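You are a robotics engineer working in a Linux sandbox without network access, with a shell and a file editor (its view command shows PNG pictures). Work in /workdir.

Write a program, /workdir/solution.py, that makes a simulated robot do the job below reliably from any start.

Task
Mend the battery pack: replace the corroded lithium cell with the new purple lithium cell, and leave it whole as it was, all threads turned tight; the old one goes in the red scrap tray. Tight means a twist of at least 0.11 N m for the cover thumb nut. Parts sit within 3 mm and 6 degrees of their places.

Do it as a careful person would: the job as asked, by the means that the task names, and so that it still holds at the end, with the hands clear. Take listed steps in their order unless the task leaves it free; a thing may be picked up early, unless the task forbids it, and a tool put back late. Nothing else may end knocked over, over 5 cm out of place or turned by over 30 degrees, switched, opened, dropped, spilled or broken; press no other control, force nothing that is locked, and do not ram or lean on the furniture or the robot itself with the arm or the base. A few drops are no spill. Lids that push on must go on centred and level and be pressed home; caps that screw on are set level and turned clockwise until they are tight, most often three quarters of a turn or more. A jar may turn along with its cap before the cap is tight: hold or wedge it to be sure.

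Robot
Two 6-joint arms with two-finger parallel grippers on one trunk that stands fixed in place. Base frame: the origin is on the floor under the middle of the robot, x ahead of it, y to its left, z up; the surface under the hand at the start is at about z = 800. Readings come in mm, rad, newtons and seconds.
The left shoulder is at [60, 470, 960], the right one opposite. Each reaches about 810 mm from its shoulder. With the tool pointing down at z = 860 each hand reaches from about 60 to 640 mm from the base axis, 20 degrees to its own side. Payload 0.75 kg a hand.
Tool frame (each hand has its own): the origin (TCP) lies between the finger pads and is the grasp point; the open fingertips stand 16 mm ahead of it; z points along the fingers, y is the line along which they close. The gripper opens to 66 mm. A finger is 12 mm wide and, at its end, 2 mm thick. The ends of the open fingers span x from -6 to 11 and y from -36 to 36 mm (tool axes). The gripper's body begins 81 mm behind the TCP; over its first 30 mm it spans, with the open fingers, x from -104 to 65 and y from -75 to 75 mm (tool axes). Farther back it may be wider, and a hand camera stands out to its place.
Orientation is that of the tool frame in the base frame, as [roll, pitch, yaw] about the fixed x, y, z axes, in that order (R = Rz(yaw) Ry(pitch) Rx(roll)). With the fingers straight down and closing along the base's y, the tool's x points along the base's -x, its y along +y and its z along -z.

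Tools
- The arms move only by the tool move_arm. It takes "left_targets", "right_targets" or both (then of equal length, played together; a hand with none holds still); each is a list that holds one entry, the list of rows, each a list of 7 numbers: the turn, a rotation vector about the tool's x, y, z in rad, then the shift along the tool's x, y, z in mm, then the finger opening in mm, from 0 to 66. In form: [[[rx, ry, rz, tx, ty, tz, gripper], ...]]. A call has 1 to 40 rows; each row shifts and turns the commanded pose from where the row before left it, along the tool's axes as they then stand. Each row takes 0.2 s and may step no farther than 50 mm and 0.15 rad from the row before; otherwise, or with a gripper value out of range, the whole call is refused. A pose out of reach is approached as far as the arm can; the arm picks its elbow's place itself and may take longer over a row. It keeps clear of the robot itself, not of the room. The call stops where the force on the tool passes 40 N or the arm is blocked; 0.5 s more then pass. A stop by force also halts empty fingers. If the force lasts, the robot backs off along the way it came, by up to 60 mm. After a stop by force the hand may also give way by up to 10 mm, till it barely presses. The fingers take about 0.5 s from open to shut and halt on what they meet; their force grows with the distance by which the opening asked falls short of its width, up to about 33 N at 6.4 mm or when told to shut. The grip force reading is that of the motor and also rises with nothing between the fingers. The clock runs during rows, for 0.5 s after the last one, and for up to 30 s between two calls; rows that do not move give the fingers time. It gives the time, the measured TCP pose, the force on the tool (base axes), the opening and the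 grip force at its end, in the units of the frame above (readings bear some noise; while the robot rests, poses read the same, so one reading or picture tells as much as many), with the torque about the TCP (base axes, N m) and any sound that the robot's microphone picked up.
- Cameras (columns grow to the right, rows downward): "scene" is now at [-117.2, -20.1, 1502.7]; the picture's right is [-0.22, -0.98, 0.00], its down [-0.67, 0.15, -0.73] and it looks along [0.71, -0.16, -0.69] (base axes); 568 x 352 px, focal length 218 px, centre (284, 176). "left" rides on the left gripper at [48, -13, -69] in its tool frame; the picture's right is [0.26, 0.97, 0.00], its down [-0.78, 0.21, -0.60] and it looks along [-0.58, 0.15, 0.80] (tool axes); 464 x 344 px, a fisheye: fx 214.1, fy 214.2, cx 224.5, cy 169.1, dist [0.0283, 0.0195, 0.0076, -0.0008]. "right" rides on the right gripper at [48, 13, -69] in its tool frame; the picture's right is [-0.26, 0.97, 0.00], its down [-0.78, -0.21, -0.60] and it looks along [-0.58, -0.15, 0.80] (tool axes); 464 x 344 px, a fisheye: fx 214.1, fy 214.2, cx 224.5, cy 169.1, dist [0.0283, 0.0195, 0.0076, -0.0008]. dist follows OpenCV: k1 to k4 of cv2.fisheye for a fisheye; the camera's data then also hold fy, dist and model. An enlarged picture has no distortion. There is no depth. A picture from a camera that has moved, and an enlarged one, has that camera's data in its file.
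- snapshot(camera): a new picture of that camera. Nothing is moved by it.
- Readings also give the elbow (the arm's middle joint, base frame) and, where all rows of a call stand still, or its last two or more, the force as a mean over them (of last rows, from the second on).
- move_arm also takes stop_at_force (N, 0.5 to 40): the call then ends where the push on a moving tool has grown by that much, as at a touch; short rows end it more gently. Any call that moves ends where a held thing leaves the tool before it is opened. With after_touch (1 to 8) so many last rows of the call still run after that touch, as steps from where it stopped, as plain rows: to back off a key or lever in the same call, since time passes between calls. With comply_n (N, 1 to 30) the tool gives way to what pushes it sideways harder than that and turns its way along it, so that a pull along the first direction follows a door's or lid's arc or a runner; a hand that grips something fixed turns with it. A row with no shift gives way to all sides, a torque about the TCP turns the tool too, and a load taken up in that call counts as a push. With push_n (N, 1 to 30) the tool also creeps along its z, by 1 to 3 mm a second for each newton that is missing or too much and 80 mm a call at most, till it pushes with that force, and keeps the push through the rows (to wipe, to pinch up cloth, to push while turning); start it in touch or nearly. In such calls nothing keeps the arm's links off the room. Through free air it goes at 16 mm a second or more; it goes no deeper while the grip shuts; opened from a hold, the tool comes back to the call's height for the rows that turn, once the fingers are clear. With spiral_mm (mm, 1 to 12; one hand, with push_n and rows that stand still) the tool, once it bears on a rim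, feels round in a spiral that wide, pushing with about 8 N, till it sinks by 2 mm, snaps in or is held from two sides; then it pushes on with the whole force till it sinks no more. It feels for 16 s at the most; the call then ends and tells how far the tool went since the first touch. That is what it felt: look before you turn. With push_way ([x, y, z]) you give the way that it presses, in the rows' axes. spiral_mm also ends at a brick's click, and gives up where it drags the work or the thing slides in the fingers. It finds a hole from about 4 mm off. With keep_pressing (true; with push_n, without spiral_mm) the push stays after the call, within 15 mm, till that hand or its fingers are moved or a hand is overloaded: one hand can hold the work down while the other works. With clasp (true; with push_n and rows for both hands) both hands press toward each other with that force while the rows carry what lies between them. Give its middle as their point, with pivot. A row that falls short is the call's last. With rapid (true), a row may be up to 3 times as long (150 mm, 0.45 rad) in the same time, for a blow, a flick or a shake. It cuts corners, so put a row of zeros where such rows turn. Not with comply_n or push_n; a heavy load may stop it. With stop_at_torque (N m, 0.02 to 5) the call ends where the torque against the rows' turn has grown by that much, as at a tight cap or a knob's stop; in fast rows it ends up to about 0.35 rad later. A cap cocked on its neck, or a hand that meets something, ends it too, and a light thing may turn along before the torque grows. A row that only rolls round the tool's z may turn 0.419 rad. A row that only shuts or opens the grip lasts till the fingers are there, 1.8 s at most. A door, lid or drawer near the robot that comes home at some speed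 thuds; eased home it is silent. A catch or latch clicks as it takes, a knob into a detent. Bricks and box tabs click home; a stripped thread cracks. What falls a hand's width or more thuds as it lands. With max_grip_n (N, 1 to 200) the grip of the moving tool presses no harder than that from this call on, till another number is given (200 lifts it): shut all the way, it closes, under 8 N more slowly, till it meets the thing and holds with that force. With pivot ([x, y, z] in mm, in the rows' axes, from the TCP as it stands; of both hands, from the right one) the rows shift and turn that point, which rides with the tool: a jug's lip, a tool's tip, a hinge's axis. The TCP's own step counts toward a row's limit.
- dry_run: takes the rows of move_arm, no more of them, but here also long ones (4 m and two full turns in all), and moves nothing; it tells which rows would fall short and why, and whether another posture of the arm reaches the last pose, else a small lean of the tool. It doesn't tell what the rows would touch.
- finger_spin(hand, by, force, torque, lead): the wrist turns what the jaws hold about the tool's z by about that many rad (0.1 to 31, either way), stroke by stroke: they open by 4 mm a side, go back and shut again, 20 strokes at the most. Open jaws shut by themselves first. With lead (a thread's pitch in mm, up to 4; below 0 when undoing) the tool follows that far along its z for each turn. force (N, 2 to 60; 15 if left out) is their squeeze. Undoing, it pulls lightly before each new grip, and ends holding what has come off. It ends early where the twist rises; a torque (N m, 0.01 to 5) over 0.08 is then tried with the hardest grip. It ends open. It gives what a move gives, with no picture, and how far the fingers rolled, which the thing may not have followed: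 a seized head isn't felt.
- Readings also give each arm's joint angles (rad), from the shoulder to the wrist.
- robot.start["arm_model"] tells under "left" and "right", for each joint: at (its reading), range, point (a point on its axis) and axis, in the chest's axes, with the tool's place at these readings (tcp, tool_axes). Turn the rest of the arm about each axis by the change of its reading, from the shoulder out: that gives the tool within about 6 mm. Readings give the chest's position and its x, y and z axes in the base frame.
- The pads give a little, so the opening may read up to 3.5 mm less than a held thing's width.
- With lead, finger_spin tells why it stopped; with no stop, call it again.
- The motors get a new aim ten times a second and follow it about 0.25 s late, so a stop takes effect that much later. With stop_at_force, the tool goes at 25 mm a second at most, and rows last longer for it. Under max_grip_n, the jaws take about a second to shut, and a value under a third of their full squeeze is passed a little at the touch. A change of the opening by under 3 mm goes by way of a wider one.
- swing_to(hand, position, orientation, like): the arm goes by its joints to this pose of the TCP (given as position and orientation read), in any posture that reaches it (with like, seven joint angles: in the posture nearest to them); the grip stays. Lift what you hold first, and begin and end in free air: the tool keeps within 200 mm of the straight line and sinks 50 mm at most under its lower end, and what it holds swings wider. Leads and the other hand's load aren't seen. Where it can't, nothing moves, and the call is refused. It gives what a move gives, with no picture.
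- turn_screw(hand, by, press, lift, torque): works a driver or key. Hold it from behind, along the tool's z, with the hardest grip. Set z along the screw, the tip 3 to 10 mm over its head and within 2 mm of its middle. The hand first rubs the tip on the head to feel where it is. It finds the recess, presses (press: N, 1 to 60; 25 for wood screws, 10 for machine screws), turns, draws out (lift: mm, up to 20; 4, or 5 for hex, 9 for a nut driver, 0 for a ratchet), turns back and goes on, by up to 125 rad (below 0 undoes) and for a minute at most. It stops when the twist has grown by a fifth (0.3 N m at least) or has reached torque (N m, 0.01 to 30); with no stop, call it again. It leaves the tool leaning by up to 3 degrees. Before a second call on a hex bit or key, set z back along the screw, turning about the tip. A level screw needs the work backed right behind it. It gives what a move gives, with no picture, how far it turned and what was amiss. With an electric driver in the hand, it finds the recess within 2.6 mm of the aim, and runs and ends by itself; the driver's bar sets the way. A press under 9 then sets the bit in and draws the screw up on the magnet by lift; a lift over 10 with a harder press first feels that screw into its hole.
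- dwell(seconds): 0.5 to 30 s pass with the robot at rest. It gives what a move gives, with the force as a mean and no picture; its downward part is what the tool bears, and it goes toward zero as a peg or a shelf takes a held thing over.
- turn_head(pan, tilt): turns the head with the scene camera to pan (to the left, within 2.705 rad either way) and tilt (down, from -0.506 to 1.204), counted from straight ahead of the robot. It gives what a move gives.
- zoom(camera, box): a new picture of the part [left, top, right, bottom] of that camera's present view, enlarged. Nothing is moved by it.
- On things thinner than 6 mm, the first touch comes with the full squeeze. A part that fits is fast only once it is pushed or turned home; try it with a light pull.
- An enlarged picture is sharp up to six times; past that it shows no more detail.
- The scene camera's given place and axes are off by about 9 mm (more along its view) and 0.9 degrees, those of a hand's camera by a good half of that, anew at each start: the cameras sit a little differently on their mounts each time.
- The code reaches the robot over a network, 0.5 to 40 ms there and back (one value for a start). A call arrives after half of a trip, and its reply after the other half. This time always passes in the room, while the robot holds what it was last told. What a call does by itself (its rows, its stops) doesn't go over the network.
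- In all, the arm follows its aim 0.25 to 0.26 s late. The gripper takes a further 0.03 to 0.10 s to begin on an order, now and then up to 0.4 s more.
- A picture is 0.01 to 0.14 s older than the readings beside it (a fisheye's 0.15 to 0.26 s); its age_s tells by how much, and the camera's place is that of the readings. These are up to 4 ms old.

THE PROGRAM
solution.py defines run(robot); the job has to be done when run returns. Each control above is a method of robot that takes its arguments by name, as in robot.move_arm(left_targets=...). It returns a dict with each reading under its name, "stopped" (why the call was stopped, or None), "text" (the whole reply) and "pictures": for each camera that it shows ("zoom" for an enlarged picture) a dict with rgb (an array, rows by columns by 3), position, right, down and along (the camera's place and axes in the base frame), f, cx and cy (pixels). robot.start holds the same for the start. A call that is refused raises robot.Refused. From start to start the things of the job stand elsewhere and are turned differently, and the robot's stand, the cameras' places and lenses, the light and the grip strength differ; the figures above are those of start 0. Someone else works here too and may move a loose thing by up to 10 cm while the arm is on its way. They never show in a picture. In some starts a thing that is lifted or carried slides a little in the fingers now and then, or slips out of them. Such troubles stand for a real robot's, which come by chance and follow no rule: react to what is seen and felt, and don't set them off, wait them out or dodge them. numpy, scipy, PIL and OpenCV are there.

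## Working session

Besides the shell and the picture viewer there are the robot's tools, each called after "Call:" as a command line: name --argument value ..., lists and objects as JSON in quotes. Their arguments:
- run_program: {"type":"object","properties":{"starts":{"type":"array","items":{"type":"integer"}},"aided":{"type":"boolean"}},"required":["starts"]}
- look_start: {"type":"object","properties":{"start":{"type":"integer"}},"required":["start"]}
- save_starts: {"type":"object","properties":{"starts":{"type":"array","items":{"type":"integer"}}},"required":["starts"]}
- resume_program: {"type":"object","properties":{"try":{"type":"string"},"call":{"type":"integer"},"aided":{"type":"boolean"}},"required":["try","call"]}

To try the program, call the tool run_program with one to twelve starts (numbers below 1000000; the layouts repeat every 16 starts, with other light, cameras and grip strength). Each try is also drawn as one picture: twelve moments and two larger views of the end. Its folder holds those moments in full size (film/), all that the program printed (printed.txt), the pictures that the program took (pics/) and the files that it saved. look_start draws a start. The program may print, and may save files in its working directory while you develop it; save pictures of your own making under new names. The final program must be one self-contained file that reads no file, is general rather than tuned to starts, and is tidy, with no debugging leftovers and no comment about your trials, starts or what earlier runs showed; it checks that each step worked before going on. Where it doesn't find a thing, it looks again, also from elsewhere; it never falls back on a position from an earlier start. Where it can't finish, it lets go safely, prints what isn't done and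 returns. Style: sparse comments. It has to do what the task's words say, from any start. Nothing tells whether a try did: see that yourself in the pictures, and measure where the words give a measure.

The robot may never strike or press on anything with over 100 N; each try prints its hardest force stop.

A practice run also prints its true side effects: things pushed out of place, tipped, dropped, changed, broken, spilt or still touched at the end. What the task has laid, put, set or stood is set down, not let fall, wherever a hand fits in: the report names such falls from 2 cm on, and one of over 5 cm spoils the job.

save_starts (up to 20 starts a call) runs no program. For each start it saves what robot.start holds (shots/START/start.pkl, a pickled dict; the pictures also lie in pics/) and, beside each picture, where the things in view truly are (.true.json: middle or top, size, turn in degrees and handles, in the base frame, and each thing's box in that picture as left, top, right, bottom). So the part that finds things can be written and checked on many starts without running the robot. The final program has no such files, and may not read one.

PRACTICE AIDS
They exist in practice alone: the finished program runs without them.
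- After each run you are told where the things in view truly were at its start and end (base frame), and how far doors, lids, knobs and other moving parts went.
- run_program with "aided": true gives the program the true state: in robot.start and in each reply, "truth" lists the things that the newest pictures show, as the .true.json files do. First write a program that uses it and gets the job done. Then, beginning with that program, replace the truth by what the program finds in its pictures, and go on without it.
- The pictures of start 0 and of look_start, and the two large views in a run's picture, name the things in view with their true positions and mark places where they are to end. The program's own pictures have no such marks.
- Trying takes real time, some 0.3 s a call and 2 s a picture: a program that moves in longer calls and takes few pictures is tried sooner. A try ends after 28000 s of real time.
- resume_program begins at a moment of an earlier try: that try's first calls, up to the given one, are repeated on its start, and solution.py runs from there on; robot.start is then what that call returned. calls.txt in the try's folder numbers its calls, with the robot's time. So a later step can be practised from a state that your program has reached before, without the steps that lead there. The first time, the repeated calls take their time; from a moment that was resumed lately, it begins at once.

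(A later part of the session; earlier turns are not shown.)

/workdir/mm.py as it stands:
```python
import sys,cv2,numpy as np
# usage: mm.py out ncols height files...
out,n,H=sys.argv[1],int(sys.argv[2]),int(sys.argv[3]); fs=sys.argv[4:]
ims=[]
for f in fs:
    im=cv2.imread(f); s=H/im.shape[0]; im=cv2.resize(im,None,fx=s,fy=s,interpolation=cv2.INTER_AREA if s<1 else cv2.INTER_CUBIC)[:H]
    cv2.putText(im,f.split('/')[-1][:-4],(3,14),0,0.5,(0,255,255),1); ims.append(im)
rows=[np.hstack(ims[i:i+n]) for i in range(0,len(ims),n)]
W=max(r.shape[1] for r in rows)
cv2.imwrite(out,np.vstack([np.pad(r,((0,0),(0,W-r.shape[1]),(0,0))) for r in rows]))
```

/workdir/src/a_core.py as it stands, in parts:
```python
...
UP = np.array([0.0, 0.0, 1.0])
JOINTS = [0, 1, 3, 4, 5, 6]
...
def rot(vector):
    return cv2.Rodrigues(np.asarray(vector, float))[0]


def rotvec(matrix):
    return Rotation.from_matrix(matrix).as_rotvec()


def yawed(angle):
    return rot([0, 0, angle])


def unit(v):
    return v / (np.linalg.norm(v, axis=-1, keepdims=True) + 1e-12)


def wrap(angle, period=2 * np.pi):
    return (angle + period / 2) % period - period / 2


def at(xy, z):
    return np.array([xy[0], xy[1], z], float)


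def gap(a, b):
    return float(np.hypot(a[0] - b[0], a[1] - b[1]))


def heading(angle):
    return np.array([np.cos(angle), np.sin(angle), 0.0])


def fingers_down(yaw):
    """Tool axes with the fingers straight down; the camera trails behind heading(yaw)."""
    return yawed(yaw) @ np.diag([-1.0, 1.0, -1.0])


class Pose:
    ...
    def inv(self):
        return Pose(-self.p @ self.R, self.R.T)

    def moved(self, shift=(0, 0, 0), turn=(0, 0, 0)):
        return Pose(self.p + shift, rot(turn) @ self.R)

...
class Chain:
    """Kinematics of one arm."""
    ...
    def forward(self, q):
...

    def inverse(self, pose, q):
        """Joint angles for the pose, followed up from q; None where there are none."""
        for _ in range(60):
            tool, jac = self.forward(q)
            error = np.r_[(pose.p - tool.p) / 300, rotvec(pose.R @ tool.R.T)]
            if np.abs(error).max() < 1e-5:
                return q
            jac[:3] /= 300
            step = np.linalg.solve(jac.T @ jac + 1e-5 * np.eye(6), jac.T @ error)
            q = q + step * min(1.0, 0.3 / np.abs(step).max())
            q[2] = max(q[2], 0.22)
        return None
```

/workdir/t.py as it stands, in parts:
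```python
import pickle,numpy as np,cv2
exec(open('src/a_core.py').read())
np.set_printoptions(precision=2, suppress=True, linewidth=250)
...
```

```bash
cd /workdir && python3 - <<'EOF'
s=open('src/a_core.py').read()
i=s.index("    def inverse(self, pose, q):")
s=s[:i]+'''    def inverse(self, pose, q):
        """Joint angles for the pose, followed up from q; None where there are none."""
        for _ in range(80):
            tool, jac = self.forward(q)
            x, y, z = tool.R.T
            twist = np.arctan2(y @ pose.R[:, 0], x @ pose.R[:, 0])
            error = np.r_[(pose.p - tool.p) / 300, np.cross(z, pose.R[:, 2]) + twist * z]
            if np.abs(error).max() < 1e-5:
                return q
            jac[:3] /= 300
            step = np.linalg.solve(jac.T @ jac + 1e-5 * np.eye(6), jac.T @ error)
            q = q + step * min(1.0, 0.3 / np.abs(step[:5]).max(initial=1e-9))
            q[2] = max(q[2], 0.22)
        return None


def solve(residuals, x, spread, soft, rounds=3):
    """Robust Gauss-Newton steps; x is expected within 'spread' of zero."""
    for _ in range(rounds):
        r = residuals(x)
        jac = np.array([residuals(x + 1e-4 * step) - r for step in np.diag(spread)]).T * 1e4
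        weighted = jac.T / (soft ** 2 + r ** 2)
        x = x - spread * np.linalg.solve(weighted @ jac + np.eye(len(x)), weighted @ r + x / spread)
    return x
'''
open('src/a_core.py','w').write(s)
EOF
cat > src/b_vision.py <<'EOF'


# ---------------------------------------------------------------- pictures

class View:
    """A picture with its lens; 'eye' is the camera's pose in the base frame."""

    def __init__(self, picture):
        self.rgb = np.asarray(picture['rgb'], np.float32)
        self.focal = np.array([picture['f'], picture.get('fy', picture['f'])], float)
        self.centre = np.array([picture['cx'], picture['cy']], float) - 0.3
        self.dist = picture['dist'] if picture.get('model') == 'fisheye' else None
        axes = np.array([picture[k] for k in ('right', 'down', 'along')], float).T
        self.eye = Pose(picture['position'], rot(rotvec(axes)))
        self.hidden = np.zeros(self.rgb.shape[:2], np.uint8)
        self.layers = {}

    def lens(self, local):
        x, y, z = np.moveaxis(local, -1, 0)
        if self.dist is None:
            scale = 1 / np.maximum(z, 1.0)
        else:
            radius = np.hypot(x, y) + 1e-9
            angle = np.minimum(np.arctan2(radius, z), 1.6)
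            scale = angle * np.polyval([*self.dist[::-1], 1], angle ** 2) / radius
        return self.centre + self.focal * np.stack([x * scale, y * scale], -1)

    def pixels(self, points):
        return self.lens((points - self.eye.p) @ self.eye.R)

    def rays(self, pixels):
        xy = (np.asarray(pixels, float) - self.centre) / self.focal
        if self.dist is None:
            depth = np.ones(xy.shape[:-1])
        else:
            radius = np.linalg.norm(xy, axis=-1) + 1e-9
            angle = radius.copy()
            for _ in range(8):
                angle = radius / np.polyval([*self.dist[::-1], 1], angle ** 2)
            depth = radius / np.tan(angle)
        return unit(np.concatenate([xy, depth[..., None]], -1)) @ self.eye.R.T

    def on_plane(self, pixels, z):
        rays = self.rays(pixels)
        return self.eye.p + rays * ((z - self.eye.p[2]) / np.minimum(rays[..., 2:], -1e-3))

    def inside(self, pixels, margin=1):
        size = np.array(self.rgb.shape[1::-1])
        return ((pixels >= margin) & (pixels <= size - 1 - margin)).all(-1)

    def layer(self, name):
        if name not in self.layers:
            smooth = cv2.GaussianBlur(self.rgb, (0, 0), 0.7)
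            self.layers[name] = LAYERS[name](*np.moveaxis(smooth, -1, 0)).astype(np.float32)
        return self.layers[name]

    def shadow(self, shapes, margin=0):
        """Mask of what these convex shapes (base frame) cover in the picture."""
        mask = np.zeros_like(self.hidden)
        for corners in shapes:
            pixels = np.clip(outline(self, self.eye, corners, 10)[1], -9000, 9000)
            cv2.fillPoly(mask, [np.round(pixels * 4).astype(np.int32)], 1, shift=2)
        return cv2.dilate(mask, np.ones((2 * margin + 1,) * 2, np.uint8))


LAYERS = {
    'orange': lambda r, g, b: r - b,
    'dark': lambda r, g, b: -r,
    'hole': lambda r, g, b: b - (r + g) / 2,
}


def sample(image, pixels, order=1):
    return map_coordinates(image, [pixels[..., 1], pixels[..., 0]], order=order, mode='nearest')


def outline(view, eye, corners, spacing=6.0):
    """Points on the outline of a convex shape as seen from 'eye', their pixels and outward normals."""
    local = (corners - eye.p) @ eye.R
    towards = unit(unit(local).mean(0))
    side = unit(np.cross([0, 1, 0.01], towards))
    flat = local @ np.array([side, np.cross(towards, side)]).T / np.maximum(local @ towards, 1e-3)[:, None]
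    first = cv2.convexHull((flat * 1000).astype(np.float32), returnPoints=False).ravel()
    second = np.roll(first, -1)
    seen = view.lens(local)
    lengths = np.clip(np.linalg.norm(seen[second] - seen[first], axis=1), 1e-6, 1500)
    ends = np.cumsum(lengths)
    count = max(16, ends[-1] // spacing)
    marks = np.arange(0.5, count) * ends[-1] / count
    edge = np.searchsorted(ends, marks)
    runs = (local[second] - local[first])[edge]
    mixed = local[second][edge] - runs * ((ends[edge] - marks) / lengths[edge])[:, None]
    pixels = view.lens(mixed)
    along = unit(view.lens(mixed + unit(runs) * 0.1) - pixels)
    return eye(mixed), pixels, np.stack([along[:, 1], -along[:, 0]], -1)


def find_edges(view, layer, pixels, normals, reach, contrast):
    """Along each normal, the place where the layer falls most steeply."""
    steps = np.arange(-reach - 2, reach + 2.01, 0.5)
    values = sample(view.layer(layer), pixels[:, None] + steps[None, :, None] * normals[:, None])
    fall = values[:, :-8] - values[:, 8:]
    best = fall.argmax(1)
    rows = np.arange(len(best))[:, None]
    window = best[:, None] + np.arange(8)
    slope = np.maximum(values[rows, window] - values[rows, window + 1], 0) ** 2
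    shift = (slope * (steps[window] + 0.25)).sum(1) / (slope.sum(1) + 1e-9)
    return pixels + shift[:, None] * normals, fall.max(1) > contrast


class Part:
    """A convex shape whose outline shows in one layer, save where 'screens' hide it."""

    def __init__(self, corners, layer, contrast, screens=(), keep=None, reach=99, spacing=6.0):
        self.corners, self.layer, self.contrast = corners, layer, contrast
        self.screens, self.keep, self.reach, self.spacing = screens, keep, reach, spacing


class Trace:
    """The edges found in a view near the outline of a body at this pose."""

    def __init__(self, view, parts, pose, reach, hidden=True):
        self.view, self.expected = view, 0
        rows = []
        for part in parts:
            points, pixels, normals = outline(view, pose.inv() * view.eye, part.corners, part.spacing)
            mask = view.shadow([pose(s) for s in part.screens], 2) | view.hidden * hidden
            found, good = find_edges(view, part.layer, pixels, normals, min(reach, part.reach), part.contrast)
            due = view.inside(pixels, 2) & (sample(mask, pixels, 0) == 0)
            if part.keep:
                due &= part.keep(points)
            self.expected += due.sum()
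            good &= due & view.inside(found, 2) & (sample(mask, found, 0) == 0)
            rows.append(np.hstack([points, found, normals])[good])
        self.points, self.found, self.normals = np.hsplit(np.vstack(rows), [3, 5])

    def misses(self, eye):
        """Distances in pixels from the edges, for a camera at 'eye' in the body's frame."""
        return ((self.view.lens((self.points - eye.p) @ eye.R) - self.found) * self.normals).sum(1)


def fit(views, parts, pose, spread, reaches=(20, 10, 5, 3)):
    """The pose at which the outlines match best, and the share of them that do.

    'spread' is how far off the given pose may be: x, y, z and the turns about them."""
    x, spread = np.zeros(6), np.array(spread, float)

    def misses(x):
        back = pose.moved(x[:3], x[3:]).inv()
        return np.concatenate([t.misses(back * t.view.eye) for t in traces])

    for reach in reaches:
        traces = [Trace(view, parts, pose.moved(x[:3], x[3:]), reach) for view in views]
        x = solve(misses, x, spread, reach / 4)
    share = (np.abs(misses(x)) < 1.5).sum() / max(12, sum(t.expected for t in traces))
    return pose.moved(x[:3], x[3:]), share


def moments(view, mask, z):
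    """Middle, direction and area of a patch of the picture, laid on the plane at height z."""
    pixels = np.argwhere(mask)[:, ::-1]
    pixels = pixels[::max(1, len(pixels) // 3000)]
    xy = view.on_plane(pixels, z)[:, :2]
    scatter = np.cov(xy.T)
    return xy.mean(0), np.arctan2(2 * scatter[0, 1], scatter[0, 0] - scatter[1, 1]) / 2


def overlay(view, mask, corners, pose, turn=True):
    """Slides a shape over the bench till it covers the patch; gives the pose and the overlap."""
    seen = (mask > 0) & (view.hidden == 0)
    z = pose(corners)[:, 2].mean()
    if seen.sum() < 10:
        return pose, 0.0
    middle, angle = moments(view, seen, z)
    for _ in range(8):
        drawn = (view.shadow([pose(corners)]) > 0) & (view.hidden == 0)
        if drawn.sum() < 10:
            pose = pose.moved(at(middle - pose.p[:2], 0))
            continue
        place, slant = moments(view, drawn, z)
        pose = pose.moved(at(middle - place, 0), UP * wrap(angle - slant, np.pi) * turn)
    drawn = (view.shadow([pose(corners)]) > 0) & (view.hidden == 0)
    return pose, (drawn & seen).sum() / (drawn | seen).sum()
EOF
cat > src/c_shapes.py <<'EOF'


# ---------------------------------------------------------------- the things, in mm

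def rounded_box(length, width, low, high, radius, domed=True):
    corners = []
    for sx, sy in ((1, 1), (-1, 1), (-1, -1), (1, -1)):
        middle = np.array([sx * (length / 2 - radius), sy * (width / 2 - radius), 0])
        for angle in np.linspace(0, np.pi / 2, 4):
            out = heading(angle) * [sx, sy, 0] * radius
            corners.append(middle + out + UP * low)
            for rise in np.linspace(0, np.pi / 2, 5) if domed else [0]:
                corners.append(middle + out * np.cos(rise) + UP * (high - radius * (domed - np.sin(rise))))
    return np.unique(np.round(corners, 4), axis=0)


def drum(x, radius, *heights):
    return np.array([heading(a) * radius + [x, 0, z] for a in np.arange(32) * np.pi / 16 for z in heights])


def finger(side, opening, length=30):
    y = opening / 2 + 0.1
    tip = [[x, y + t, TIP] for x in (8.39, -1.24) for t in (0, 1.62)]
    back = TIP - length
    root = [[8.39 + 0.2 * length, y, back], [-1.24 - 0.35 * length, y, back],
            [8.39 + 0.2 * length, y + 1.62 + 0.43 * length, back],
            [-1.24 - 0.2 * length, y + 1.62 + 0.43 * length, back]]
    return np.array(tip + root) * [1, side, 1]


TIP = 16.0
STUD = 47.0
COVER_TOP = 89.0
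COVER = rounded_box(122, 45.9, 43, COVER_TOP, 2.08)
BASE = rounded_box(121.6, 45.3, 1.95, 43, 1.24, False)
NUT_ROOM = [drum(x, 10, COVER_TOP, 110) for x in (STUD, -STUD)]
COVER_PARTS = [Part(COVER, 'orange', 30, NUT_ROOM)]
PACK_PARTS = COVER_PARTS + [Part(BASE, 'dark', 15, [COVER], lambda p: p[:, 2] < 38, reach=5)]
EOF
cat > src/d_arm.py <<'EOF'


# ---------------------------------------------------------------- the arms

class Failed(Exception):
    pass


class Arm:
    """One arm. Poses and joint angles are true ones: the readings with the calibration applied."""

    SLACK = np.array([3, 15, 5, 4, 5, 3]) * 1e-3
    SAG = np.array([0, 42, 24, 0, 0, 0]) * 1e-6
    GIVE = np.array([0, 7.5, 4.3, 0, 0, 0]) * 1e-6
    ROLL = 2.9

    def __init__(self, robot, hand):
        self.robot, self.hand = robot, hand
        self.side = 1 if hand == 'left' else -1
        self.chain = Chain(robot.start, hand)
        self.offsets, self.trim = np.zeros(6), np.zeros(6)
        self.take(robot.start)
        self.aim, self.asked = self.reading, 66.0
        self.wide = View(robot.start['pictures'][hand])
        self.mount = self.reading.inv() * self.wide.eye

    def take(self, reply):
        def get(name):
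            return np.array(reply[f'{self.hand}_{name}'], float)
        self.reading = Pose(get('position'), Rotation.from_euler('xyz', get('orientation')).as_matrix())
        rough = get('joint angles')[JOINTS]
        fine = self.chain.inverse(self.reading, rough)
        self.read = rough if fine is None else fine
        self.opening, self.force, self.torque = float(get('opening')), get('ft_force'), get('wrist_torque')
        self.stopped = reply.get('stopped')

    @property
    def q(self):
        return self.read + self.offsets

    @property
    def pose(self):
        return self.chain.forward(self.q)[0]

    def joints(self, pose, roll=None):
        """Joint angles for a pose. With 'roll', the wrist takes that angle instead."""
        q = self.chain.inverse(pose, self.q)
        if q is None:
            raise Failed('a place is out of reach')
        q[5] = (wrap(q[5] - self.offsets[5]) if roll is None else roll) + self.offsets[5]
        return q

    def order(self, q, way=0.0, push=0.0):
        """The pose to command so that soft, sticking joints going this way end at q."""
        lever = self.chain.forward(q)[1][2]
        lead = self.SLACK * way + (self.SAG - self.GIVE * push) * lever
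        return self.chain.forward(q - self.offsets + self.trim + lead)[0]

    def send(self, rows, **options):
        self.take(self.robot.move_arm(**{self.hand + '_targets': [rows]}, **options))
        if self.stopped:
            self.aim = self.reading

    def follow(self, orders, **options):
        rows = []
        for order in orders:
            step = self.aim.inv() * order
            turn = rotvec(step.R)
            count = int(max(np.linalg.norm(step.p) / 45, np.linalg.norm(turn) / 0.145)) + 1
            for k in range(count):
                shift = rot(turn * k / count).T @ step.p / count
                rows.append([*map(float, turn / count), *map(float, shift), self.asked])
            self.aim = order
        for first in range(0, len(rows), 40):
            self.send(rows[first:first + 40], **options)
            if self.stopped:
                break

    def glide(self, goal, step=25.0, **options):
        """Goes in a straight line to a pose or to joint angles."""
        start = self.q
        if isinstance(goal, Pose):
            goal = self.joints(goal)
        a, b = (self.chain.forward(np.r_[q[:5], 0])[0] for q in (start, goal))
        turn = rotvec(b.R @ a.R.T)
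        whole = np.linalg.norm(turn) + abs(goal[5] - start[5])
        count = int(max(np.linalg.norm(b.p - a.p) / step, whole / 0.13)) + 1
        path = [start]
        for share in np.linspace(0, 1, count + 1)[1:]:
            q = self.chain.inverse(a.moved((b.p - a.p) * share, turn * share), np.r_[path[-1][:5], 0])
            q = start + (goal - start) * share if q is None else q
            path.append(np.r_[q[:5], start[5] + (goal[5] - start[5]) * share])
        ways = np.clip(np.diff(path, axis=0) * count / 0.004, -1, 1)
        self.follow([self.order(q, way) for q, way in zip(path[1:], ways)], **options)

    def lift(self, by, **options):
        self.glide(self.joints(self.pose.moved(UP * by), self.read[5]), **options)

    def swing(self, order):
        angles = Rotation.from_matrix(order.R).as_euler('xyz')
        try:
            self.take(self.robot.swing_to(hand=self.hand, position=order.p.tolist(), orientation=angles.tolist(),
                                          like=np.insert(self.read, 2, 0).tolist()))
            self.aim = self.reading if self.stopped else order
        except self.robot.Refused as refusal:
            print('REFUSED', refusal)
            self.follow([order])

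    def settle(self, goal, tolerance=0.5, tries=6):
        """Comes down on a pose, all joints from one side, till it is met; gives the miss."""
        q = self.joints(goal) if isinstance(goal, Pose) else goal
        goal, jac = self.chain.forward(q)
        back = np.linalg.solve(jac, np.r_[UP * 8, np.zeros(3)])
        back[[0, 3, 5]] = 0.005, -0.012 * np.sign(jac[:2, 0] @ jac[:2, 3]), 0.01
        way = -np.sign(back)
        for attempt in range(tries):
            self.swing(self.order(q + back - way * 0.004, -way))
            self.swing(self.order(q, way))
            miss = goal.p - self.pose.p
            self.trim += np.clip(q - self.q, -0.02, 0.02) * (0.9 if attempt == 0 else 0.6)
            if np.hypot(*miss[:2]) < tolerance and abs(miss[2]) < 1 + tolerance:
                break
        return miss

    def roll(self, by, step=0.41, **options):
        """Turns the wrist alone; positive is clockwise seen from above."""
        count = int(abs(by) / step) + 1
        self.aim = self.aim * Pose(R=yawed(by))
        self.send([[0, 0, float(by / count), 0, 0, 0, self.asked]] * count, **options)

    def roll_to(self, angle, **options):
        self.roll((self.read[5] - angle) * self.side, **options)

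    def jaws(self, opening, **options):
        self.asked = float(opening)
        self.send([[0, 0, 0, 0, 0, 0, self.asked]], **options)
        return self.opening

    def look(self, points=None, margin=14):
        """A picture from the hand's camera, enlarged round these points if any are given."""
        self.wide.eye = self.pose * self.mount
        picture = None
        if points is not None:
            size = np.array(self.wide.rgb.shape[1::-1])
            pixels = np.clip(self.wide.pixels(points), 0, size)
            box = np.r_[np.maximum(pixels.min(0) - margin, 0), np.minimum(pixels.max(0) + margin, size)]
            if (box[2:] - box[:2]).max() < 300:
                picture = self.robot.zoom(camera=self.hand, box=box.astype(int).tolist())['pictures']['zoom']
        view = View(picture or self.robot.snapshot(camera=self.hand)['pictures'][self.hand])
        view.read, view.opening = self.read, self.opening
        self.place_view(view)
        return view

    def place_view(self, view):
        view.tool = self.chain.forward(view.read + self.offsets)[0]
        view.eye = view.tool * self.mount
        view.hidden = view.shadow([view.tool(finger(side, view.opening, 55)) for side in (1, -1)], 4)

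    def calibrate(self, views, pack):
        """Finds the joints' offsets and the camera's mount from views of the shut pack; gives its pose."""
        spread = np.r_[0.02, 0.02, 0.02, 0.06, 0.06, 0.08, [5.0] * 3, [0.01] * 3, 30, 30, 1, 0.2]
        mount, x = self.mount, np.zeros(16)

        def unpack(x):
            return x[:6], mount.moved(x[6:9], x[9:12]), pack.moved(x[12:15], UP * x[15])

        def misses(x):
            offsets, camera, pose = unpack(x)
            back = pose.inv()
            return np.concatenate([t.misses(back * self.chain.forward(t.view.read + offsets)[0] * camera)
                                   for t in on_pack] + [t.misses(camera) for t in on_fingers])

        for reach in (40, 25, 12, 6, 3):
            on_pack, on_fingers = [], []
            for view in views:
                pose, parts = unpack(x)[2], PACK_PARTS if reach < 10 else COVER_PARTS
                if reach == 40:
                    pose = overlay(view, biggest(orange(view)), COVER, pose)[0]
                on_pack.append(Trace(view, parts, pose, min(reach, 25)))
                tips = [Part(finger(side, view.opening), 'dark', 30, keep=lambda p: p[:, 2] > -8) for side in (1, -1)]
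                on_fingers.append(Trace(view, tips, view.tool, reach, hidden=False))
            if reach == 40:
                x = solve(misses, x, spread, 40)
            x = solve(misses, x, spread, reach / 4)
            self.offsets, self.mount, pose = unpack(x)
            for view in views:
                self.place_view(view)
        self.last_fit = x, misses(x), on_pack, on_fingers
        return pose, (np.abs(misses(x)) < 1).sum() / sum(t.expected for t in on_pack + on_fingers)
EOF
cat > src/e_find.py <<'EOF'


# ---------------------------------------------------------------- colours

def hsv(view):
    if 'hsv' not in view.layers:
        view.layers['hsv'] = np.moveaxis(cv2.cvtColor(cv2.GaussianBlur(view.rgb, (0, 0), 0.7), cv2.COLOR_RGB2HSV), -1, 0)
    return view.layers['hsv']


def orange(view):
    hue, saturation, value = hsv(view)
    return (hue > 18) & (hue < 48) & (saturation > 0.55) & (value > 50)


def biggest(mask):
    count, labels, stats, _ = cv2.connectedComponentsWithStats(cv2.morphologyEx(mask.astype(np.uint8), cv2.MORPH_CLOSE, np.ones((31, 31))))
    return mask & (labels == 1 + stats[1:, 4].argmax()) if count > 1 else mask
EOF
cat > devlib.py <<'EOF'

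# ---- dev
import pickle, time
np.set_printoptions(precision=2, suppress=True, linewidth=200)
LOG=open('log.txt','w')
def log(*a): print(*a,file=LOG); LOG.flush()
def sketch(view,name,bodies,traces=()):
    im=view.rgb.astype(np.uint8).copy()
    for corners in bodies:
        for p in outline(view,view.eye,corners)[1]: cv2.circle(im,tuple(np.round(np.clip(p,-999,999)).astype(int)),0,(0,255,255),-1)
    for t in traces:
        for p in t.found: cv2.circle(im,tuple(np.round(p).astype(int)),0,(255,0,255),-1)
    cv2.imwrite(name+'.png',im[:,:,::-1])
class Spy:
    def __init__(s,r): s._r=r; s.truth=r.start.get('truth'); s.last=r.start; s.t=0
    def __getattr__(s,n):
        f=getattr(s._r,n)
        if not callable(f) or n=='Refused': return f
        def g(**k):
            r=f(**k); s.truth=r.get('truth') or s.truth; s.last=r; s.t=r.get('t',s.t)
            if 'pictures' not in r or not r['pictures']:
                ex=[l for l in r['text'].split('\n') if not l.startswith(('left_','right_','t:','chest','head')) and l.strip()]
                if ex or r['stopped']: log('      NOTE',s.t,n,r['stopped'],ex)
            return r
        return g
    def things(s,*names): return [(t['name'][-9:],t.get('centre'),t.get('yaw'),t.get('tilt')) for t in s.truth or [] if any(n in t['name'] for n in names)]
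def P(p): return '%s yaw %.2f tilt %.2f'%(p.p,np.degrees(p.yaw),np.degrees(p.tilt))
EOF
cat > build.sh <<'EOF'
cd /workdir; cat src/[a-e]_*.py devlib.py $1 > solution.py; python3 -m py_compile solution.py
EOF
cat > d1.py <<'EOF'
def stance(arm,xy,z,back=0):
    out=unit(at(xy,0)-at(arm.chain.shoulder,0)); return Pose(at(xy,z)-out*back,fingers_down(np.arctan2(out[1],out[0])))
def survey(arm,pack):
    views=[]; box=pack(np.vstack([COVER,BASE]))
    for back,z,rolls in ((15,975,(2.4,0.8,-0.8,-2.4)),(60,950,(-1.0,1.0))):
        arm.glide(arm.joints(stance(arm,pack.p,z,back),arm.read[5]))
        for r in rolls:
            arm.roll_to(r); arm.jaws(arm.asked)
            views.append(arm.look(np.vstack([box,arm.pose([[0,s*arm.opening/2,z] for s in(1,-1) for z in (0,TIP)])])))
    return views
def run(robot):
    robot=Spy(robot)
    T={t['name']:t for t in robot.start['truth']}['battery case']
    pack=Pose(at(T['centre'],800)+[7,-6,0],yawed(np.radians(T['yaw']+3)))
    arms={h:Arm(robot,h) for h in('left','right')}
    arm=min(arms.values(),key=lambda a:gap(a.chain.shoulder,pack.p)); other=arms['left' if arm.hand=='right' else 'right']
    other.glide(Pose([250,other.side*380,1050],fingers_down(0)))
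    arm.swing(arm.order(arm.q)); arm.asked=45.
    views=survey(arm,pack); t0=time.time()
    pack,share=arm.calibrate(views,pack)
    log('cal',robot.t,time.time()-t0,P(pack),share,np.degrees(arm.offsets),arm.last_fit[0][6:9],T['centre'],T['yaw'])
    for k,v in enumerate(views): sketch(v,'cal%d'%k,[pack(COVER),pack(BASE)],[arm.last_fit[2][k],arm.last_fit[3][k]])
    arm.asked=28.
    for side in (1,):
        nut=lambda: pack([side*STUD,0,COVER_TOP+TIP+2])
        q=arm.joints(stance(arm,nut(),nut()[2]+25),arm.read[5]); arm.glide(q); arm.roll_to(-2.85*arm.side)
        for k in range(16):
            v=arm.look(np.vstack([pack(COVER)]))
            pack,share=fit([v],PACK_PARTS,pack,[5,5,1,.005,.005,.05],(12,6,3)); sketch(v,'s%d'%k,[pack(COVER),pack(BASE)])
            miss=nut()-arm.pose.p; log(k,robot.t,'pack',P(pack),round(share,2),'miss',miss,robot.things('nut','cover'))
            if np.hypot(*miss[:2])>0.8 or abs(miss[2])>1.5:
                log('   settle',arm.settle(arm.joints(stance(arm,nut(),nut()[2]),-2.85*arm.side)),arm.trim*1000,robot.t)
            arm.follow([arm.order(arm.q)])
            op=arm.jaws(0); arm.roll_to(2.85*arm.side); log('   op',op,arm.opening,arm.pose.p,arm.torque)
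            if k>=9:
                z=arm.pose.p[2]; arm.lift(4); v=arm.look(pack(COVER)); sketch(v,'l%d'%k,[pack(COVER)])
                p2,share=fit([v],PACK_PARTS,pack,[3,3,3,.03,.03,.05],(12,6,3)); log('   lifted',arm.pose.p[2]-z,P(p2),share,p2([side*STUD,0,0])-pack([side*STUD,0,0]),robot.things('nut','cover'))
                if (p2([side*STUD,0,0])-pack([side*STUD,0,0]))[2]<1 and arm.pose.p[2]-z>2: break
                arm.lift(z-arm.pose.p[2])
            arm.jaws(28); arm.roll_to(-2.85*arm.side)
    arm.lift(30); v=arm.look(); log(robot.things('nut','cover'))
EOF
sh build.sh d1.py
```

```text
(no output)
```

Call:
run_program --starts '[12,10]' --aided true

```text
start 12: the program ran to its end; ended at 159 s after 130 calls; force stops 0; side effects: pack nut is still touched; picture: runs/014_start12/film.png
truly, at the start (base frame, mm): battery case middle [322.0, 161.0, 849.0], turned -95.0 degrees; purple lithium cell middle [413.0, 71.0, 832.0], turned 27.0 degrees; orange battery cover middle [322.0, 161.0, 865.0], turned -95.0 degrees; cover thumb nut middle [326.0, 208.0, 894.0], turned -95.0 degrees; cover thumb nut middle [318.0, 114.0, 894.0], turned -95.0 degrees; red scrap tray top [319.0, -94.0, 804.0], turned 25.0 degrees; red scrap tray middle [319.0, -94.0, 812.0], turned 25.0 degrees; purple spare board middle [495.0, 295.0, 804.0], turned -113.0 degrees; silver rechargeable cell middle [540.0, 330.0, 807.0], turned 169.0 degrees; blue rechargeable cell middle [570.0, 330.0, 807.0], turned 174.0 degrees; parts scale tare button middle [524.0, 75.0, 819.0], slid to -0.0 (shut 0.0, open 2.0); pliers middle [581.0, 229.0, 807.0], turned 2.0 degrees; green rechargeable cell middle [600.0, 330.0, 807.0], turned 180.0 degrees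; circuit board with a cold joint middle [550.0, 470.0, 806.0], turned -84.0 degrees; flux pen middle [604.0, 387.0, 807.0], turned -97.0 degrees; steel parts dish middle [570.0, -100.0, 821.0], turned -90.0 degrees
truly, at the end (base frame, mm): battery case middle [279.0, 76.0, 849.0], turned 54.0 degrees; purple lithium cell middle [413.0, 71.0, 832.0], turned 27.0 degrees; orange battery cover middle [279.0, 76.0, 865.0], turned 54.0 degrees; cover thumb nut middle [251.0, 38.0, 894.0], turned 54.0 degrees; cover thumb nut middle [299.0, 121.0, 936.0], turned 108.0 degrees; red scrap tray top [319.0, -94.0, 804.0], turned 25.0 degrees; red scrap tray middle [319.0, -94.0, 812.0], turned 25.0 degrees; parts scale tare button middle [524.0, 75.0, 819.0], slid to -0.0 (shut 0.0, open 2.0); purple spare board middle [495.0, 295.0, 804.0], turned -113.0 degrees; pliers middle [581.0, 229.0, 807.0], turned 2.0 degrees; parts scale middle [610.0, 130.0, 809.0], turned -90.0 degrees; silver rechargeable cell middle [540.0, 330.0, 807.0], turned 169.0 degrees; steel parts dish middle [570.0, -100.0, 821.0], turned -90.0 degrees; blue rechargeable cell middle [570.0, 330.0, 807.0], turned 174.0 degrees; green rechargeable cell middle [600.0, 330.0, 807.0], turned 180.0 degrees; flux pen middle [604.0, 387.0, 807.0], turned -97.0 degrees
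truly, parts that move: parts scale tare button slides from 0 (shut) to 2 (open) mm: -0 at the start, -0 to -0 on the way, -0 at the end

start 10: the program ran to its end; ended at 203 s after 188 calls; force stops 9, the hardest at 59 N; side effects: none; picture: runs/014_start10/film.png
truly, at the start (base frame, mm): battery case middle [444.0, -121.0, 849.0], turned -89.0 degrees; purple lithium cell middle [325.0, -87.0, 832.0], turned -143.0 degrees; orange battery cover middle [444.0, -121.0, 865.0], turned -89.0 degrees; cover thumb nut middle [443.0, -74.0, 894.0], turned -89.0 degrees; red scrap tray top [293.0, -205.0, 804.0], turned 88.0 degrees; red scrap tray middle [293.0, -205.0, 812.0], turned 88.0 degrees; parts scale tare button middle [524.0, -25.0, 819.0], slid to -0.0 (shut 0.0, open 2.0); purple spare board middle [495.0, 195.0, 804.0], turned -113.0 degrees; steel parts dish middle [570.0, -200.0, 821.0], turned -90.0 degrees; pliers middle [581.0, 129.0, 807.0], turned 2.0 degrees; silver rechargeable cell middle [540.0, 230.0, 807.0], turned 169.0 degrees; parts scale middle [610.0, 30.0, 809.0], turned -90.0 degrees; blue rechargeable cell middle [570.0, 230.0, 807.0], turned 174.0 degrees; green rechargeable cell middle [600.0, 230.0, 807.0], turned 180.0 degrees
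truly, at the end (base frame, mm): battery case middle [495.0, -146.0, 849.0], turned -94.0 degrees; purple lithium cell middle [325.0, -87.0, 832.0], turned -143.0 degrees; orange battery cover middle [495.0, -146.0, 865.0], turned -94.0 degrees; cover thumb nut middle [498.0, -99.0, 894.0], turned -94.0 degrees; cover thumb nut middle [491.0, -193.0, 896.0], turned 31.0 degrees; red scrap tray top [293.0, -205.0, 804.0], turned 88.0 degrees; steel parts dish middle [590.0, -237.0, 821.0], turned -84.0 degrees; parts scale tare button middle [524.0, -25.0, 819.0], slid to -0.0 (shut 0.0, open 2.0); red scrap tray middle [293.0, -205.0, 812.0], turned 88.0 degrees; parts scale middle [610.0, 30.0, 809.0], turned -90.0 degrees; sponge middle [740.0, -240.0, 816.0]; pliers middle [581.0, 129.0, 807.0], turned 2.0 degrees; lid middle [810.0, -110.0, 859.0], turned 0.0 degrees; clear spares box middle [810.0, -110.0, 830.0], turned 0.0 degrees; circuit board with a cold joint middle [550.0, 370.0, 806.0], turned -84.0 degrees; purple spare board middle [495.0, 195.0, 804.0], turned -113.0 degrees
truly, parts that move: parts scale tare button slides from 0 (shut) to 2 (open) mm: -0 at the start, -0 to -0 on the way, -0 at the end
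```

```bash
cd /workdir && cut -c1-260 runs/014_start12/log.txt; echo; cut -c1-260 runs/014_start10/log.txt | head -24; python3 mm.py pics/a.png 4 400 runs/014_start12/cal{0,2,4}.png runs/014_start12/s{0,1,2,3,4}.png
```

```text
      NOTE 3.8 move_arm None ["right joints allow a turn about the tool's z of: [2.618, -3.491]"]
      NOTE 6.5 move_arm None ["left joints allow a turn about the tool's z of: [3.491, -2.443]"]
      NOTE 8.0 move_arm None ["left joints allow a turn about the tool's z of: [5.411, -0.524]"]
      NOTE 8.7 move_arm None ["left joints allow a turn about the tool's z of: [5.411, -0.524]"]
      NOTE 10.0 move_arm None ["left joints allow a turn about the tool's z of: [3.84, -2.269]"]
      NOTE 10.7 move_arm None ["left joints allow a turn about the tool's z of: [3.84, -2.269]"]
      NOTE 12.1 move_arm None ["left joints allow a turn about the tool's z of: [2.269, -3.84]"]
      NOTE 12.8 move_arm None ["left joints allow a turn about the tool's z of: [2.269, -3.84]"]
      NOTE 14.1 move_arm None ["left joints allow a turn about the tool's z of: [0.524, -5.411]"]
      NOTE 14.9 move_arm None ["left joints allow a turn about the tool's z of: [0.524, -5.411]"]
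      NOTE 16.0 move_arm None ["left joints allow a turn about the tool's z of: [0.524, -5.411]"]
      NOTE 17.3 move_arm None ["left joints allow a turn about the tool's z of: [1.92, -4.014]"]
      NOTE 18.0 move_arm None ["left joints allow a turn about the tool's z of: [1.92, -4.014]"]
      NOTE 19.6 move_arm None ["left joints allow a turn about the tool's z of: [4.014, -1.92]"]
      NOTE 20.3 move_arm None ["left joints allow a turn about the tool's z of: [4.014, -1.92]"]
cal 20.3 1.1519205570220947 [312.97 156.47 800.3 ] yaw -95.86 tilt 0.00 0.828125 [-0.16 -0.54  0.61  2.44  0.87 -0.39] [ 4.05  2.47 -7.75] [322.0, 161.0, 849.0] -95.0
      NOTE 22.8 move_arm None ["left joints allow a turn about the tool's z of: [4.014, -1.92]"]
      NOTE 25.3 move_arm None ["left joints allow a turn about the tool's z of: [0.175, -5.76]"]
0 25.3 pack [313.7  156.41 798.24] yaw -96.40 tilt 0.28 0.13 miss [  0.65   0.01 -25.49] [('ery cover', [322.0, 161.0, 865.0], -95.0, 0), ('thumb nut', [326.0, 208.0, 894.0], -95.0, 0), ('thumb nut', [318.0, 114.0, 894.0], -95.0, 0)]
   settle [ 0.   -0.46  0.05] [-1.46  0.02  0.38  1.53  2.2  -0.93] 28.4
      NOTE 29.1 move_arm None ["left joints allow a turn about the tool's z of: [0.175, -5.76]"]
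      NOTE 30.1 move_arm None ["left joints allow a turn about the tool's z of: [0.175, -5.76]"]
      NOTE 33.5 move_arm None ["left joints allow a turn about the tool's z of: [5.76, -0.175]"]
   op 16.2 15.7 [308.73 108.61 905.98] [-0.16 -0.06  0.  ]
      NOTE 34.4 move_arm None ["left joints allow a turn about the tool's z of: [5.76, -0.175]"]
      NOTE 37.7 move_arm None ["left joints allow a turn about the tool's z of: [0.175, -5.76]"]
1 37.7 pack [315.52 155.94 799.  ] yaw -99.68 tilt 0.16 0.23 miss [-0.56 -0.4   0.01] [('ery cover', [322.0, 161.0, 865.0], -94.0, 0), ('thumb nut', [325.0, 208.0, 894.0], -94.0, 0), ('thumb nut', [318.0, 114.0, 895.0], -136.0, 0)]
      NOTE 38.5 move_arm None ["left joints allow a turn about the tool's z of: [0.175, -5.76]"]
      NOTE 39.4 move_arm None ["left joints allow a turn about the tool's z of: [0.175, -5.76]"]
      NOTE 42.7 move_arm None ["left joints allow a turn about the tool's z of: [5.76, -0.175]"]
   op 16.5 16.2 [307.3  110.08 906.52] [-0.03  0.08 -0.01]
      NOTE 43.6 move_arm None ["left joints allow a turn about the tool's z of: [5.76, -0.175]"]
      NOTE 47.0 move_arm None ["left joints allow a turn about the tool's z of: [0.175, -5.76]"]
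2 47.0 pack [311.39 156.5  799.89] yaw -95.50 tilt 0.58 0.5 miss [-2.74 -0.59  0.6 ] [('ery cover', [319.0, 161.0, 865.0], -93.0, 0), ('thumb nut', [321.0, 208.0, 894.0], -93.0, 0), ('thumb nut', [317.0, 114.0, 896.0], -175.0, 0)]
   settle [-0.2  -0.09 -0.17] [-2.46  0.1   0.79  4.92  1.69 -0.76] 48.6
      NOTE 49.4 move_arm None ["left joints allow a turn about the tool's z of: [0.175, -5.76]"]
      NOTE 50.4 move_arm None ["left joints allow a turn about the tool's z of: [0.175, -5.76]"]
      NOTE 53.7 move_arm None ["left joints allow a turn about the tool's z of: [5.76, -0.175]"]
   op 16.7 16.7 [304.11 110.08 907.16] [-0.02  0.17 -0.03]
      NOTE 54.9 move_arm None ["left joints allow a turn about the tool's z of: [5.76, -0.175]"]
      NOTE 58.2 move_arm None ["left joints allow a turn about the tool's z of: [0.175, -5.76]"]
3 58.2 pack [308.82 154.52 799.33] yaw -96.01 tilt 0.81 0.65 miss [-2.7  -2.69 -0.98] [('ery cover', [312.0, 159.0, 865.0], -88.0, 0), ('thumb nut', [311.0, 206.0, 894.0], -88.0, 0), ('thumb nut', [314.0, 112.0, 896.0], 151.0, 0)]
   settle [-0.47  0.03 -0.  ] [ 0.23 -2.3   4.58  0.4  -2.34 -1.11] 59.8
      NOTE 60.5 move_arm None ["left joints allow a turn about the tool's z of: [0.175, -5.76]"]
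      NOTE 61.4 move_arm None ["left joints allow a turn about the tool's z of: [0.175, -5.76]"]
      NOTE 65.0 move_arm None ["left joints allow a turn about the tool's z of: [5.76, -0.175]"]
   op 16.5 16.5 [301.92 108.34 906.07] [ 0.04  0.05 -0.01]
      NOTE 66.0 move_arm None ["left joints allow a turn about the tool's z of: [5.76, -0.175]"]
      NOTE 69.4 move_arm None ["left joints allow a turn about the tool's z of: [0.175, -5.76]"]
4 69.4 pack [301.81 154.27 799.75] yaw -89.30 tilt 0.77 0.65 miss [-1.27 -0.93  0.93] [('ery cover', [309.0, 158.0, 865.0], -87.0, 0), ('thumb nut', [307.0, 205.0, 894.0], -87.0, 0), ('thumb nut', [312.0, 112.0, 897.0], 118.0, 0)]
   settle [ 0.36 -0.32  0.57] [ 1.07  0.53 -1.72 -2.2   4.75  4.27] 71.0
      NOTE 71.7 move_arm None ["left joints allow a turn about the tool's z of: [0.175, -5.76]"]
      NOTE 72.6 move_arm None ["left joints allow a turn about the tool's z of: [0.175, -5.76]"]
      NOTE 76.0 move_arm None ["left joints allow a turn about the tool's z of: [5.76, -0.175]"]
   op 15.9 15.9 [298.34 107.47 906.7 ] [-0.15  0.01 -0.03]
      NOTE 76.9 move_arm None ["left joints allow a turn about the tool's z of: [5.76, -0.175]"]
      NOTE 80.2 move_arm None ["left joints allow a turn about the tool's z of: [0.175, -5.76]"]
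5 80.2 pack [294.28 152.1  800.23] yaw -84.80 tilt 0.24 0.69 miss [-1.43 -2.43  0.22] [('ery cover', [299.0, 155.0, 865.0], -78.0, 0), ('thumb nut', [289.0, 201.0, 894.0], -78.0, 0), ('thumb nut', [309.0, 109.0, 898.0], 85.0, 0)]
   settle [-0.27  0.11 -0.49] [-0.6   0.44 -0.17  1.69  2.86 -0.59] 84.9
      NOTE 85.6 move_arm None ["left joints allow a turn about the tool's z of: [0.175, -5.76]"]
      NOTE 86.5 move_arm None ["left joints allow a turn about the tool's z of: [0.175, -5.76]"]
      NOTE 90.0 move_arm None ["left joints allow a turn about the tool's z of: [5.76, -0.175]"]
   op 16.5 16.2 [297.61 106.17 907.43] [-0.07 -0.01 -0.03]
      NOTE 90.9 move_arm None ["left joints allow a turn about the tool's z of: [5.76, -0.175]"]
      NOTE 94.3 move_arm None ["left joints allow a turn about the tool's z of: [0.175, -5.76]"]
6 94.3 pack [292.49 150.92 800.72] yaw -83.47 tilt 0.06 0.77 miss [-0.44 -1.55  0.07] [('ery cover', [295.0, 154.0, 865.0], -75.0, 0), ('thumb nut', [283.0, 200.0, 894.0], -75.0, 0), ('thumb nut', [308.0, 109.0, 898.0], 48.0, 0)]
   settle [-0.09 -0.18 -0.25] [ 0.14 -1.17  3.16  0.79 -2.39  1.73] 95.8
      NOTE 96.5 move_arm None ["left joints allow a turn about the tool's z of: [0.175, -5.76]"]
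      NOTE 97.5 move_arm None ["left joints allow a turn about the tool's z of: [0.175, -5.76]"]
      NOTE 100.8 move_arm None ["left joints allow a turn about the tool's z of: [5.76, -0.175]"]
   op 16.7 16.7 [297.94 104.99 906.81] [-0.01  0.07  0.04]
      NOTE 101.7 move_arm None ["left joints allow a turn about the tool's z of: [5.76, -0.175]"]
      NOTE 105.0 move_arm None ["left joints allow a turn about the tool's z of: [0.175, -5.76]"]
7 105.0 pack [292.43 151.42 801.02] yaw -83.75 tilt 0.20 0.81 miss [-0.15 -0.61  1.17] [('ery cover', [296.0, 154.0, 865.0], -75.0, 0), ('thumb nut', [283.0, 200.0, 894.0], -75.0, 0), ('thumb nut', [308.0, 109.0, 899.0], 14.0, 0)]
      NOTE 105.8 move_arm None ["left joints allow a turn about the tool's z of: [0.175, -5.76]"]
      NOTE 106.7 move_arm None ["left joints allow a turn about the tool's z of: [0.175, -5.76]"]
      NOTE 110.0 move_arm None ["left joints allow a turn about the tool's z of: [5.76, -0.175]"]
   op 16.5 16.5 [297.53 105.3  907.21] [-0.11 -0.17 -0.02]
      NOTE 110.9 move_arm None ["left joints allow a turn about the tool's z of: [5.76, -0.175]"]
      NOTE 114.2 move_arm None ["left joints allow a turn about the tool's z of: [0.175, -5.76]"]
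8 114.2 pack [290.29 151.19 800.95] yaw -80.87 tilt 0.07 0.83 miss [ 0.13 -0.34  0.78] [('ery cover', [295.0, 154.0, 865.0], -75.0, 0), ('thumb nut', [283.0, 200.0, 894.0], -75.0, 0), ('thumb nut', [308.0, 109.0, 899.0], -20.0, 0)]
      NOTE 115.0 move_arm None ["left joints allow a turn about the tool's z of: [0.175, -5.76]"]
      NOTE 116.0 move_arm None ["left joints allow a turn about the tool's z of: [0.175, -5.76]"]
      NOTE 119.3 move_arm None ["left joints allow a turn about the tool's z of: [5.76, -0.175]"]
   op 15.7 15.7 [297.34 104.43 907.28] [ 0.18  0.05 -0.03]
      NOTE 120.2 move_arm None ["left joints allow a turn about the tool's z of: [5.76, -0.175]"]
      NOTE 123.5 move_arm None ["left joints allow a turn about the tool's z of: [0.175, -5.76]"]
9 123.5 pack [290.46 151.56 800.79] yaw -81.49 tilt 0.08 0.82 miss [0.32 0.08 0.51] [('ery cover', [295.0, 154.0, 865.0], -75.0, 0), ('thumb nut', [283.0, 200.0, 894.0], -75.0, 0), ('thumb nut', [307.0, 109.0, 899.0], -54.0, 0)]
      NOTE 124.3 move_arm None ["left joints allow a turn about the tool's z of: [0.175, -5.76]"]
      NOTE 125.2 move_arm None ["left joints allow a turn about the tool's z of: [0.175, -5.76]"]
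      NOTE 128.5 move_arm None ["left joints allow a turn about the tool's z of: [5.76, -0.175]"]
   op 15.7 15.7 [297.15 104.84 907.17] [-0.06 -0.06  0.  ]
      NOTE 129.2 move_arm None ["left joints allow a turn about the tool's z of: [5.76, -0.175]"]
   lifted 3.2077834914146024 [285.09 150.58 802.77] yaw -75.59 tilt 0.09 0.8235294117647058 [-0.63 -0.02  1.93] [('ery cover', [295.0, 154.0, 866.0], -75.0, 0), ('thumb nut', [283.0, 200.0, 894.0], -75.0, 0), ('thumb nut', [307.0, 110.0, 902.0], -94.0, 0)]
      NOTE 130.0 move_arm None ["left joints allow a turn about the tool's z of: [5.76, -0.175]"]
      NOTE 131.3 move_arm None ["left joints allow a turn about the tool's z of: [5.76, -0.175]"]
      NOTE 134.7 move_arm None ["left joints allow a turn about the tool's z of: [0.175, -5.76]"]
10 134.7 pack [287.78 151.06 801.07] yaw -78.79 tilt 0.16 0.82 miss [-0.43 -1.12  2.76] [('ery cover', [296.0, 154.0, 865.0], -77.0, 0), ('thumb nut', [285.0, 200.0, 894.0], -77.0, 0), ('thumb nut', [307.0, 109.0, 899.0], -96.0, 0)]
   settle [-0.07  0.35 -0.13] [ 0.92 -0.88  0.56 -2.    3.28  1.09] 139.4
      NOTE 140.2 move_arm None ["left joints allow a turn about the tool's z of: [0.175, -5.76]"]
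      NOTE 141.1 move_arm None ["left joints allow a turn about the tool's z of: [0.175, -5.76]"]
      NOTE 144.5 move_arm None ["left joints allow a turn about the tool's z of: [5.76, -0.175]"]
   op 16.2 16.2 [296.13 105.13 907.99] [0.06 0.06 0.03]
      NOTE 145.3 move_arm None ["left joints allow a turn about the tool's z of: [5.76, -0.175]"]
   lifted 5.053858701103309 [284.2  150.31 804.67] yaw -75.87 tilt 0.18 0.8301886792452831 [-1.24 -0.22  3.61] [('ery cover', [294.0, 153.0, 865.0], -75.0, 0), ('thumb nut', [282.0, 199.0, 894.0], -75.0, 0), ('thumb nut', [305.0, 109.0, 904.0], -133.0, 0)]
      NOTE 146.0 move_arm None ["left joints allow a turn about the tool's z of: [5.76, -0.175]"]
      NOTE 146.9 move_arm None ["left joints allow a turn about the tool's z of: [5.76, -0.175]"]
      NOTE 150.3 move_arm None ["left joints allow a turn about the tool's z of: [0.175, -5.76]"]
11 150.3 pack [288.97 149.78 801.03] yaw -82.74 tilt 0.16 0.84 miss [ 0.75 -4.    2.28] [('ery cover', [294.0, 153.0, 865.0], -75.0, 0), ('thumb nut', [282.0, 199.0, 894.0], -75.0, 0), ('thumb nut', [306.0, 108.0, 899.0], -135.0, 0)]
   settle [ 0.09  0.25 -0.41] [-0.82 -1.44  2.76  1.06  0.69 -0.14] 151.9
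      NOTE 152.6 move_arm None ["left joints allow a turn about the tool's z of: [0.175, -5.76]"]
      NOTE 153.5 move_arm None ["left joints allow a turn about the tool's z of: [0.175, -5.76]"]
      NOTE 156.8 move_arm None ["left joints allow a turn about the tool's z of: [5.76, -0.175]"]
   op 16.7 10.8 [294.44 103.31 909.05] [0.11 0.14 0.01]
      NOTE 157.5 move_arm None ["left joints allow a turn about the tool's z of: [5.76, -0.175]"]
   lifted 5.0904753528847095 [292.4  150.19 801.18] yaw -83.10 tilt 2.15 0.13513513513513514 [3.13 0.37 0.32] [('ery cover', [279.0, 76.0, 865.0], 54.0, 0), ('thumb nut', [251.0, 38.0, 894.0], 54.0, 0), ('thumb nut', [300.0, 119.0, 905.0], 108.0, 5)]
      NOTE 158.5 move_arm None ["left joints allow a turn about the tool's z of: [5.76, -0.175]"]
[('ery cover', [279.0, 76.0, 865.0], 54.0, 0), ('thumb nut', [251.0, 38.0, 894.0], 54.0, 0), ('thumb nut', [299.0, 121.0, 936.0], 108.0, 5)]

      NOTE 3.4 move_arm None ["left joints allow a turn about the tool's z of: [3.491, -2.618]"]
      NOTE 6.8 move_arm None ["right joints allow a turn about the tool's z of: [2.443, -3.491]"]
      NOTE 8.4 move_arm None ["right joints allow a turn about the tool's z of: [0.524, -5.411]"]
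      NOTE 9.1 move_arm None ["right joints allow a turn about the tool's z of: [0.524, -5.411]"]
      NOTE 10.5 move_arm None ["right joints allow a turn about the tool's z of: [2.094, -3.84]"]
      NOTE 11.3 move_arm None ["right joints allow a turn about the tool's z of: [2.094, -3.84]"]
      NOTE 12.7 move_arm None ["right joints allow a turn about the tool's z of: [3.84, -2.269]"]
      NOTE 13.4 move_arm None ["right joints allow a turn about the tool's z of: [3.84, -2.269]"]
      NOTE 14.9 move_arm None ["right joints allow a turn about the tool's z of: [5.411, -0.524]"]
      NOTE 15.6 move_arm None ["right joints allow a turn about the tool's z of: [5.411, -0.524]"]
      NOTE 16.8 move_arm None ["right joints allow a turn about the tool's z of: [5.411, -0.524]"]
      NOTE 18.2 move_arm None ["right joints allow a turn about the tool's z of: [4.014, -1.92]"]
      NOTE 18.9 move_arm None ["right joints allow a turn about the tool's z of: [4.014, -1.92]"]
      NOTE 20.5 move_arm None ["right joints allow a turn about the tool's z of: [1.92, -4.014]"]
      NOTE 21.3 move_arm None ["right joints allow a turn about the tool's z of: [1.92, -4.014]"]
cal 21.3 1.0946543216705322 [ 438.43 -108.44  799.29] yaw -87.29 tilt 0.00 0.7329462989840348 [-0.27 -0.14  0.11  4.9  -0.64 -1.1 ] [ 0.14 -0.84 -0.29] [444.0, -121.0, 849.0] -89.0
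      NOTE 23.4 move_arm None ["right joints allow a turn about the tool's z of: [1.92, -4.014]"]
      NOTE 25.0 move_arm None ["right joints allow a turn about the tool's z of: [0.175, -5.76]"]
0 25.0 pack [ 438.67 -107.75  797.82] yaw -88.06 tilt 0.52 0.2 miss [ -0.62   3.89 -25.28] [('ery cover', [444.0, -121.0, 865.0], -89.0, 0), ('thumb nut', [443.0, -74.0, 894.0], -89.0, 0), ('thumb nut', [446.0, -168.0, 894.0], -89.0, 0)]
   settle [-0.03  0.   -0.11] [-1.38  1.3   0.01  2.12  2.99 -2.21] 29.9
      NOTE 30.7 move_arm None ["right joints allow a turn about the tool's z of: [0.175, -5.76]"]
      NOTE 31.6 move_arm None ["right joints allow a turn about the tool's z of: [0.175, -5.76]"]
      NOTE 35.0 move_arm None ["right joints allow a turn about the tool's z of: [5.76, -0.175]"]
   op 16.7 16.3 [ 440.81 -155.16  905.31] [-0.12 -0.07 -0.02]
```

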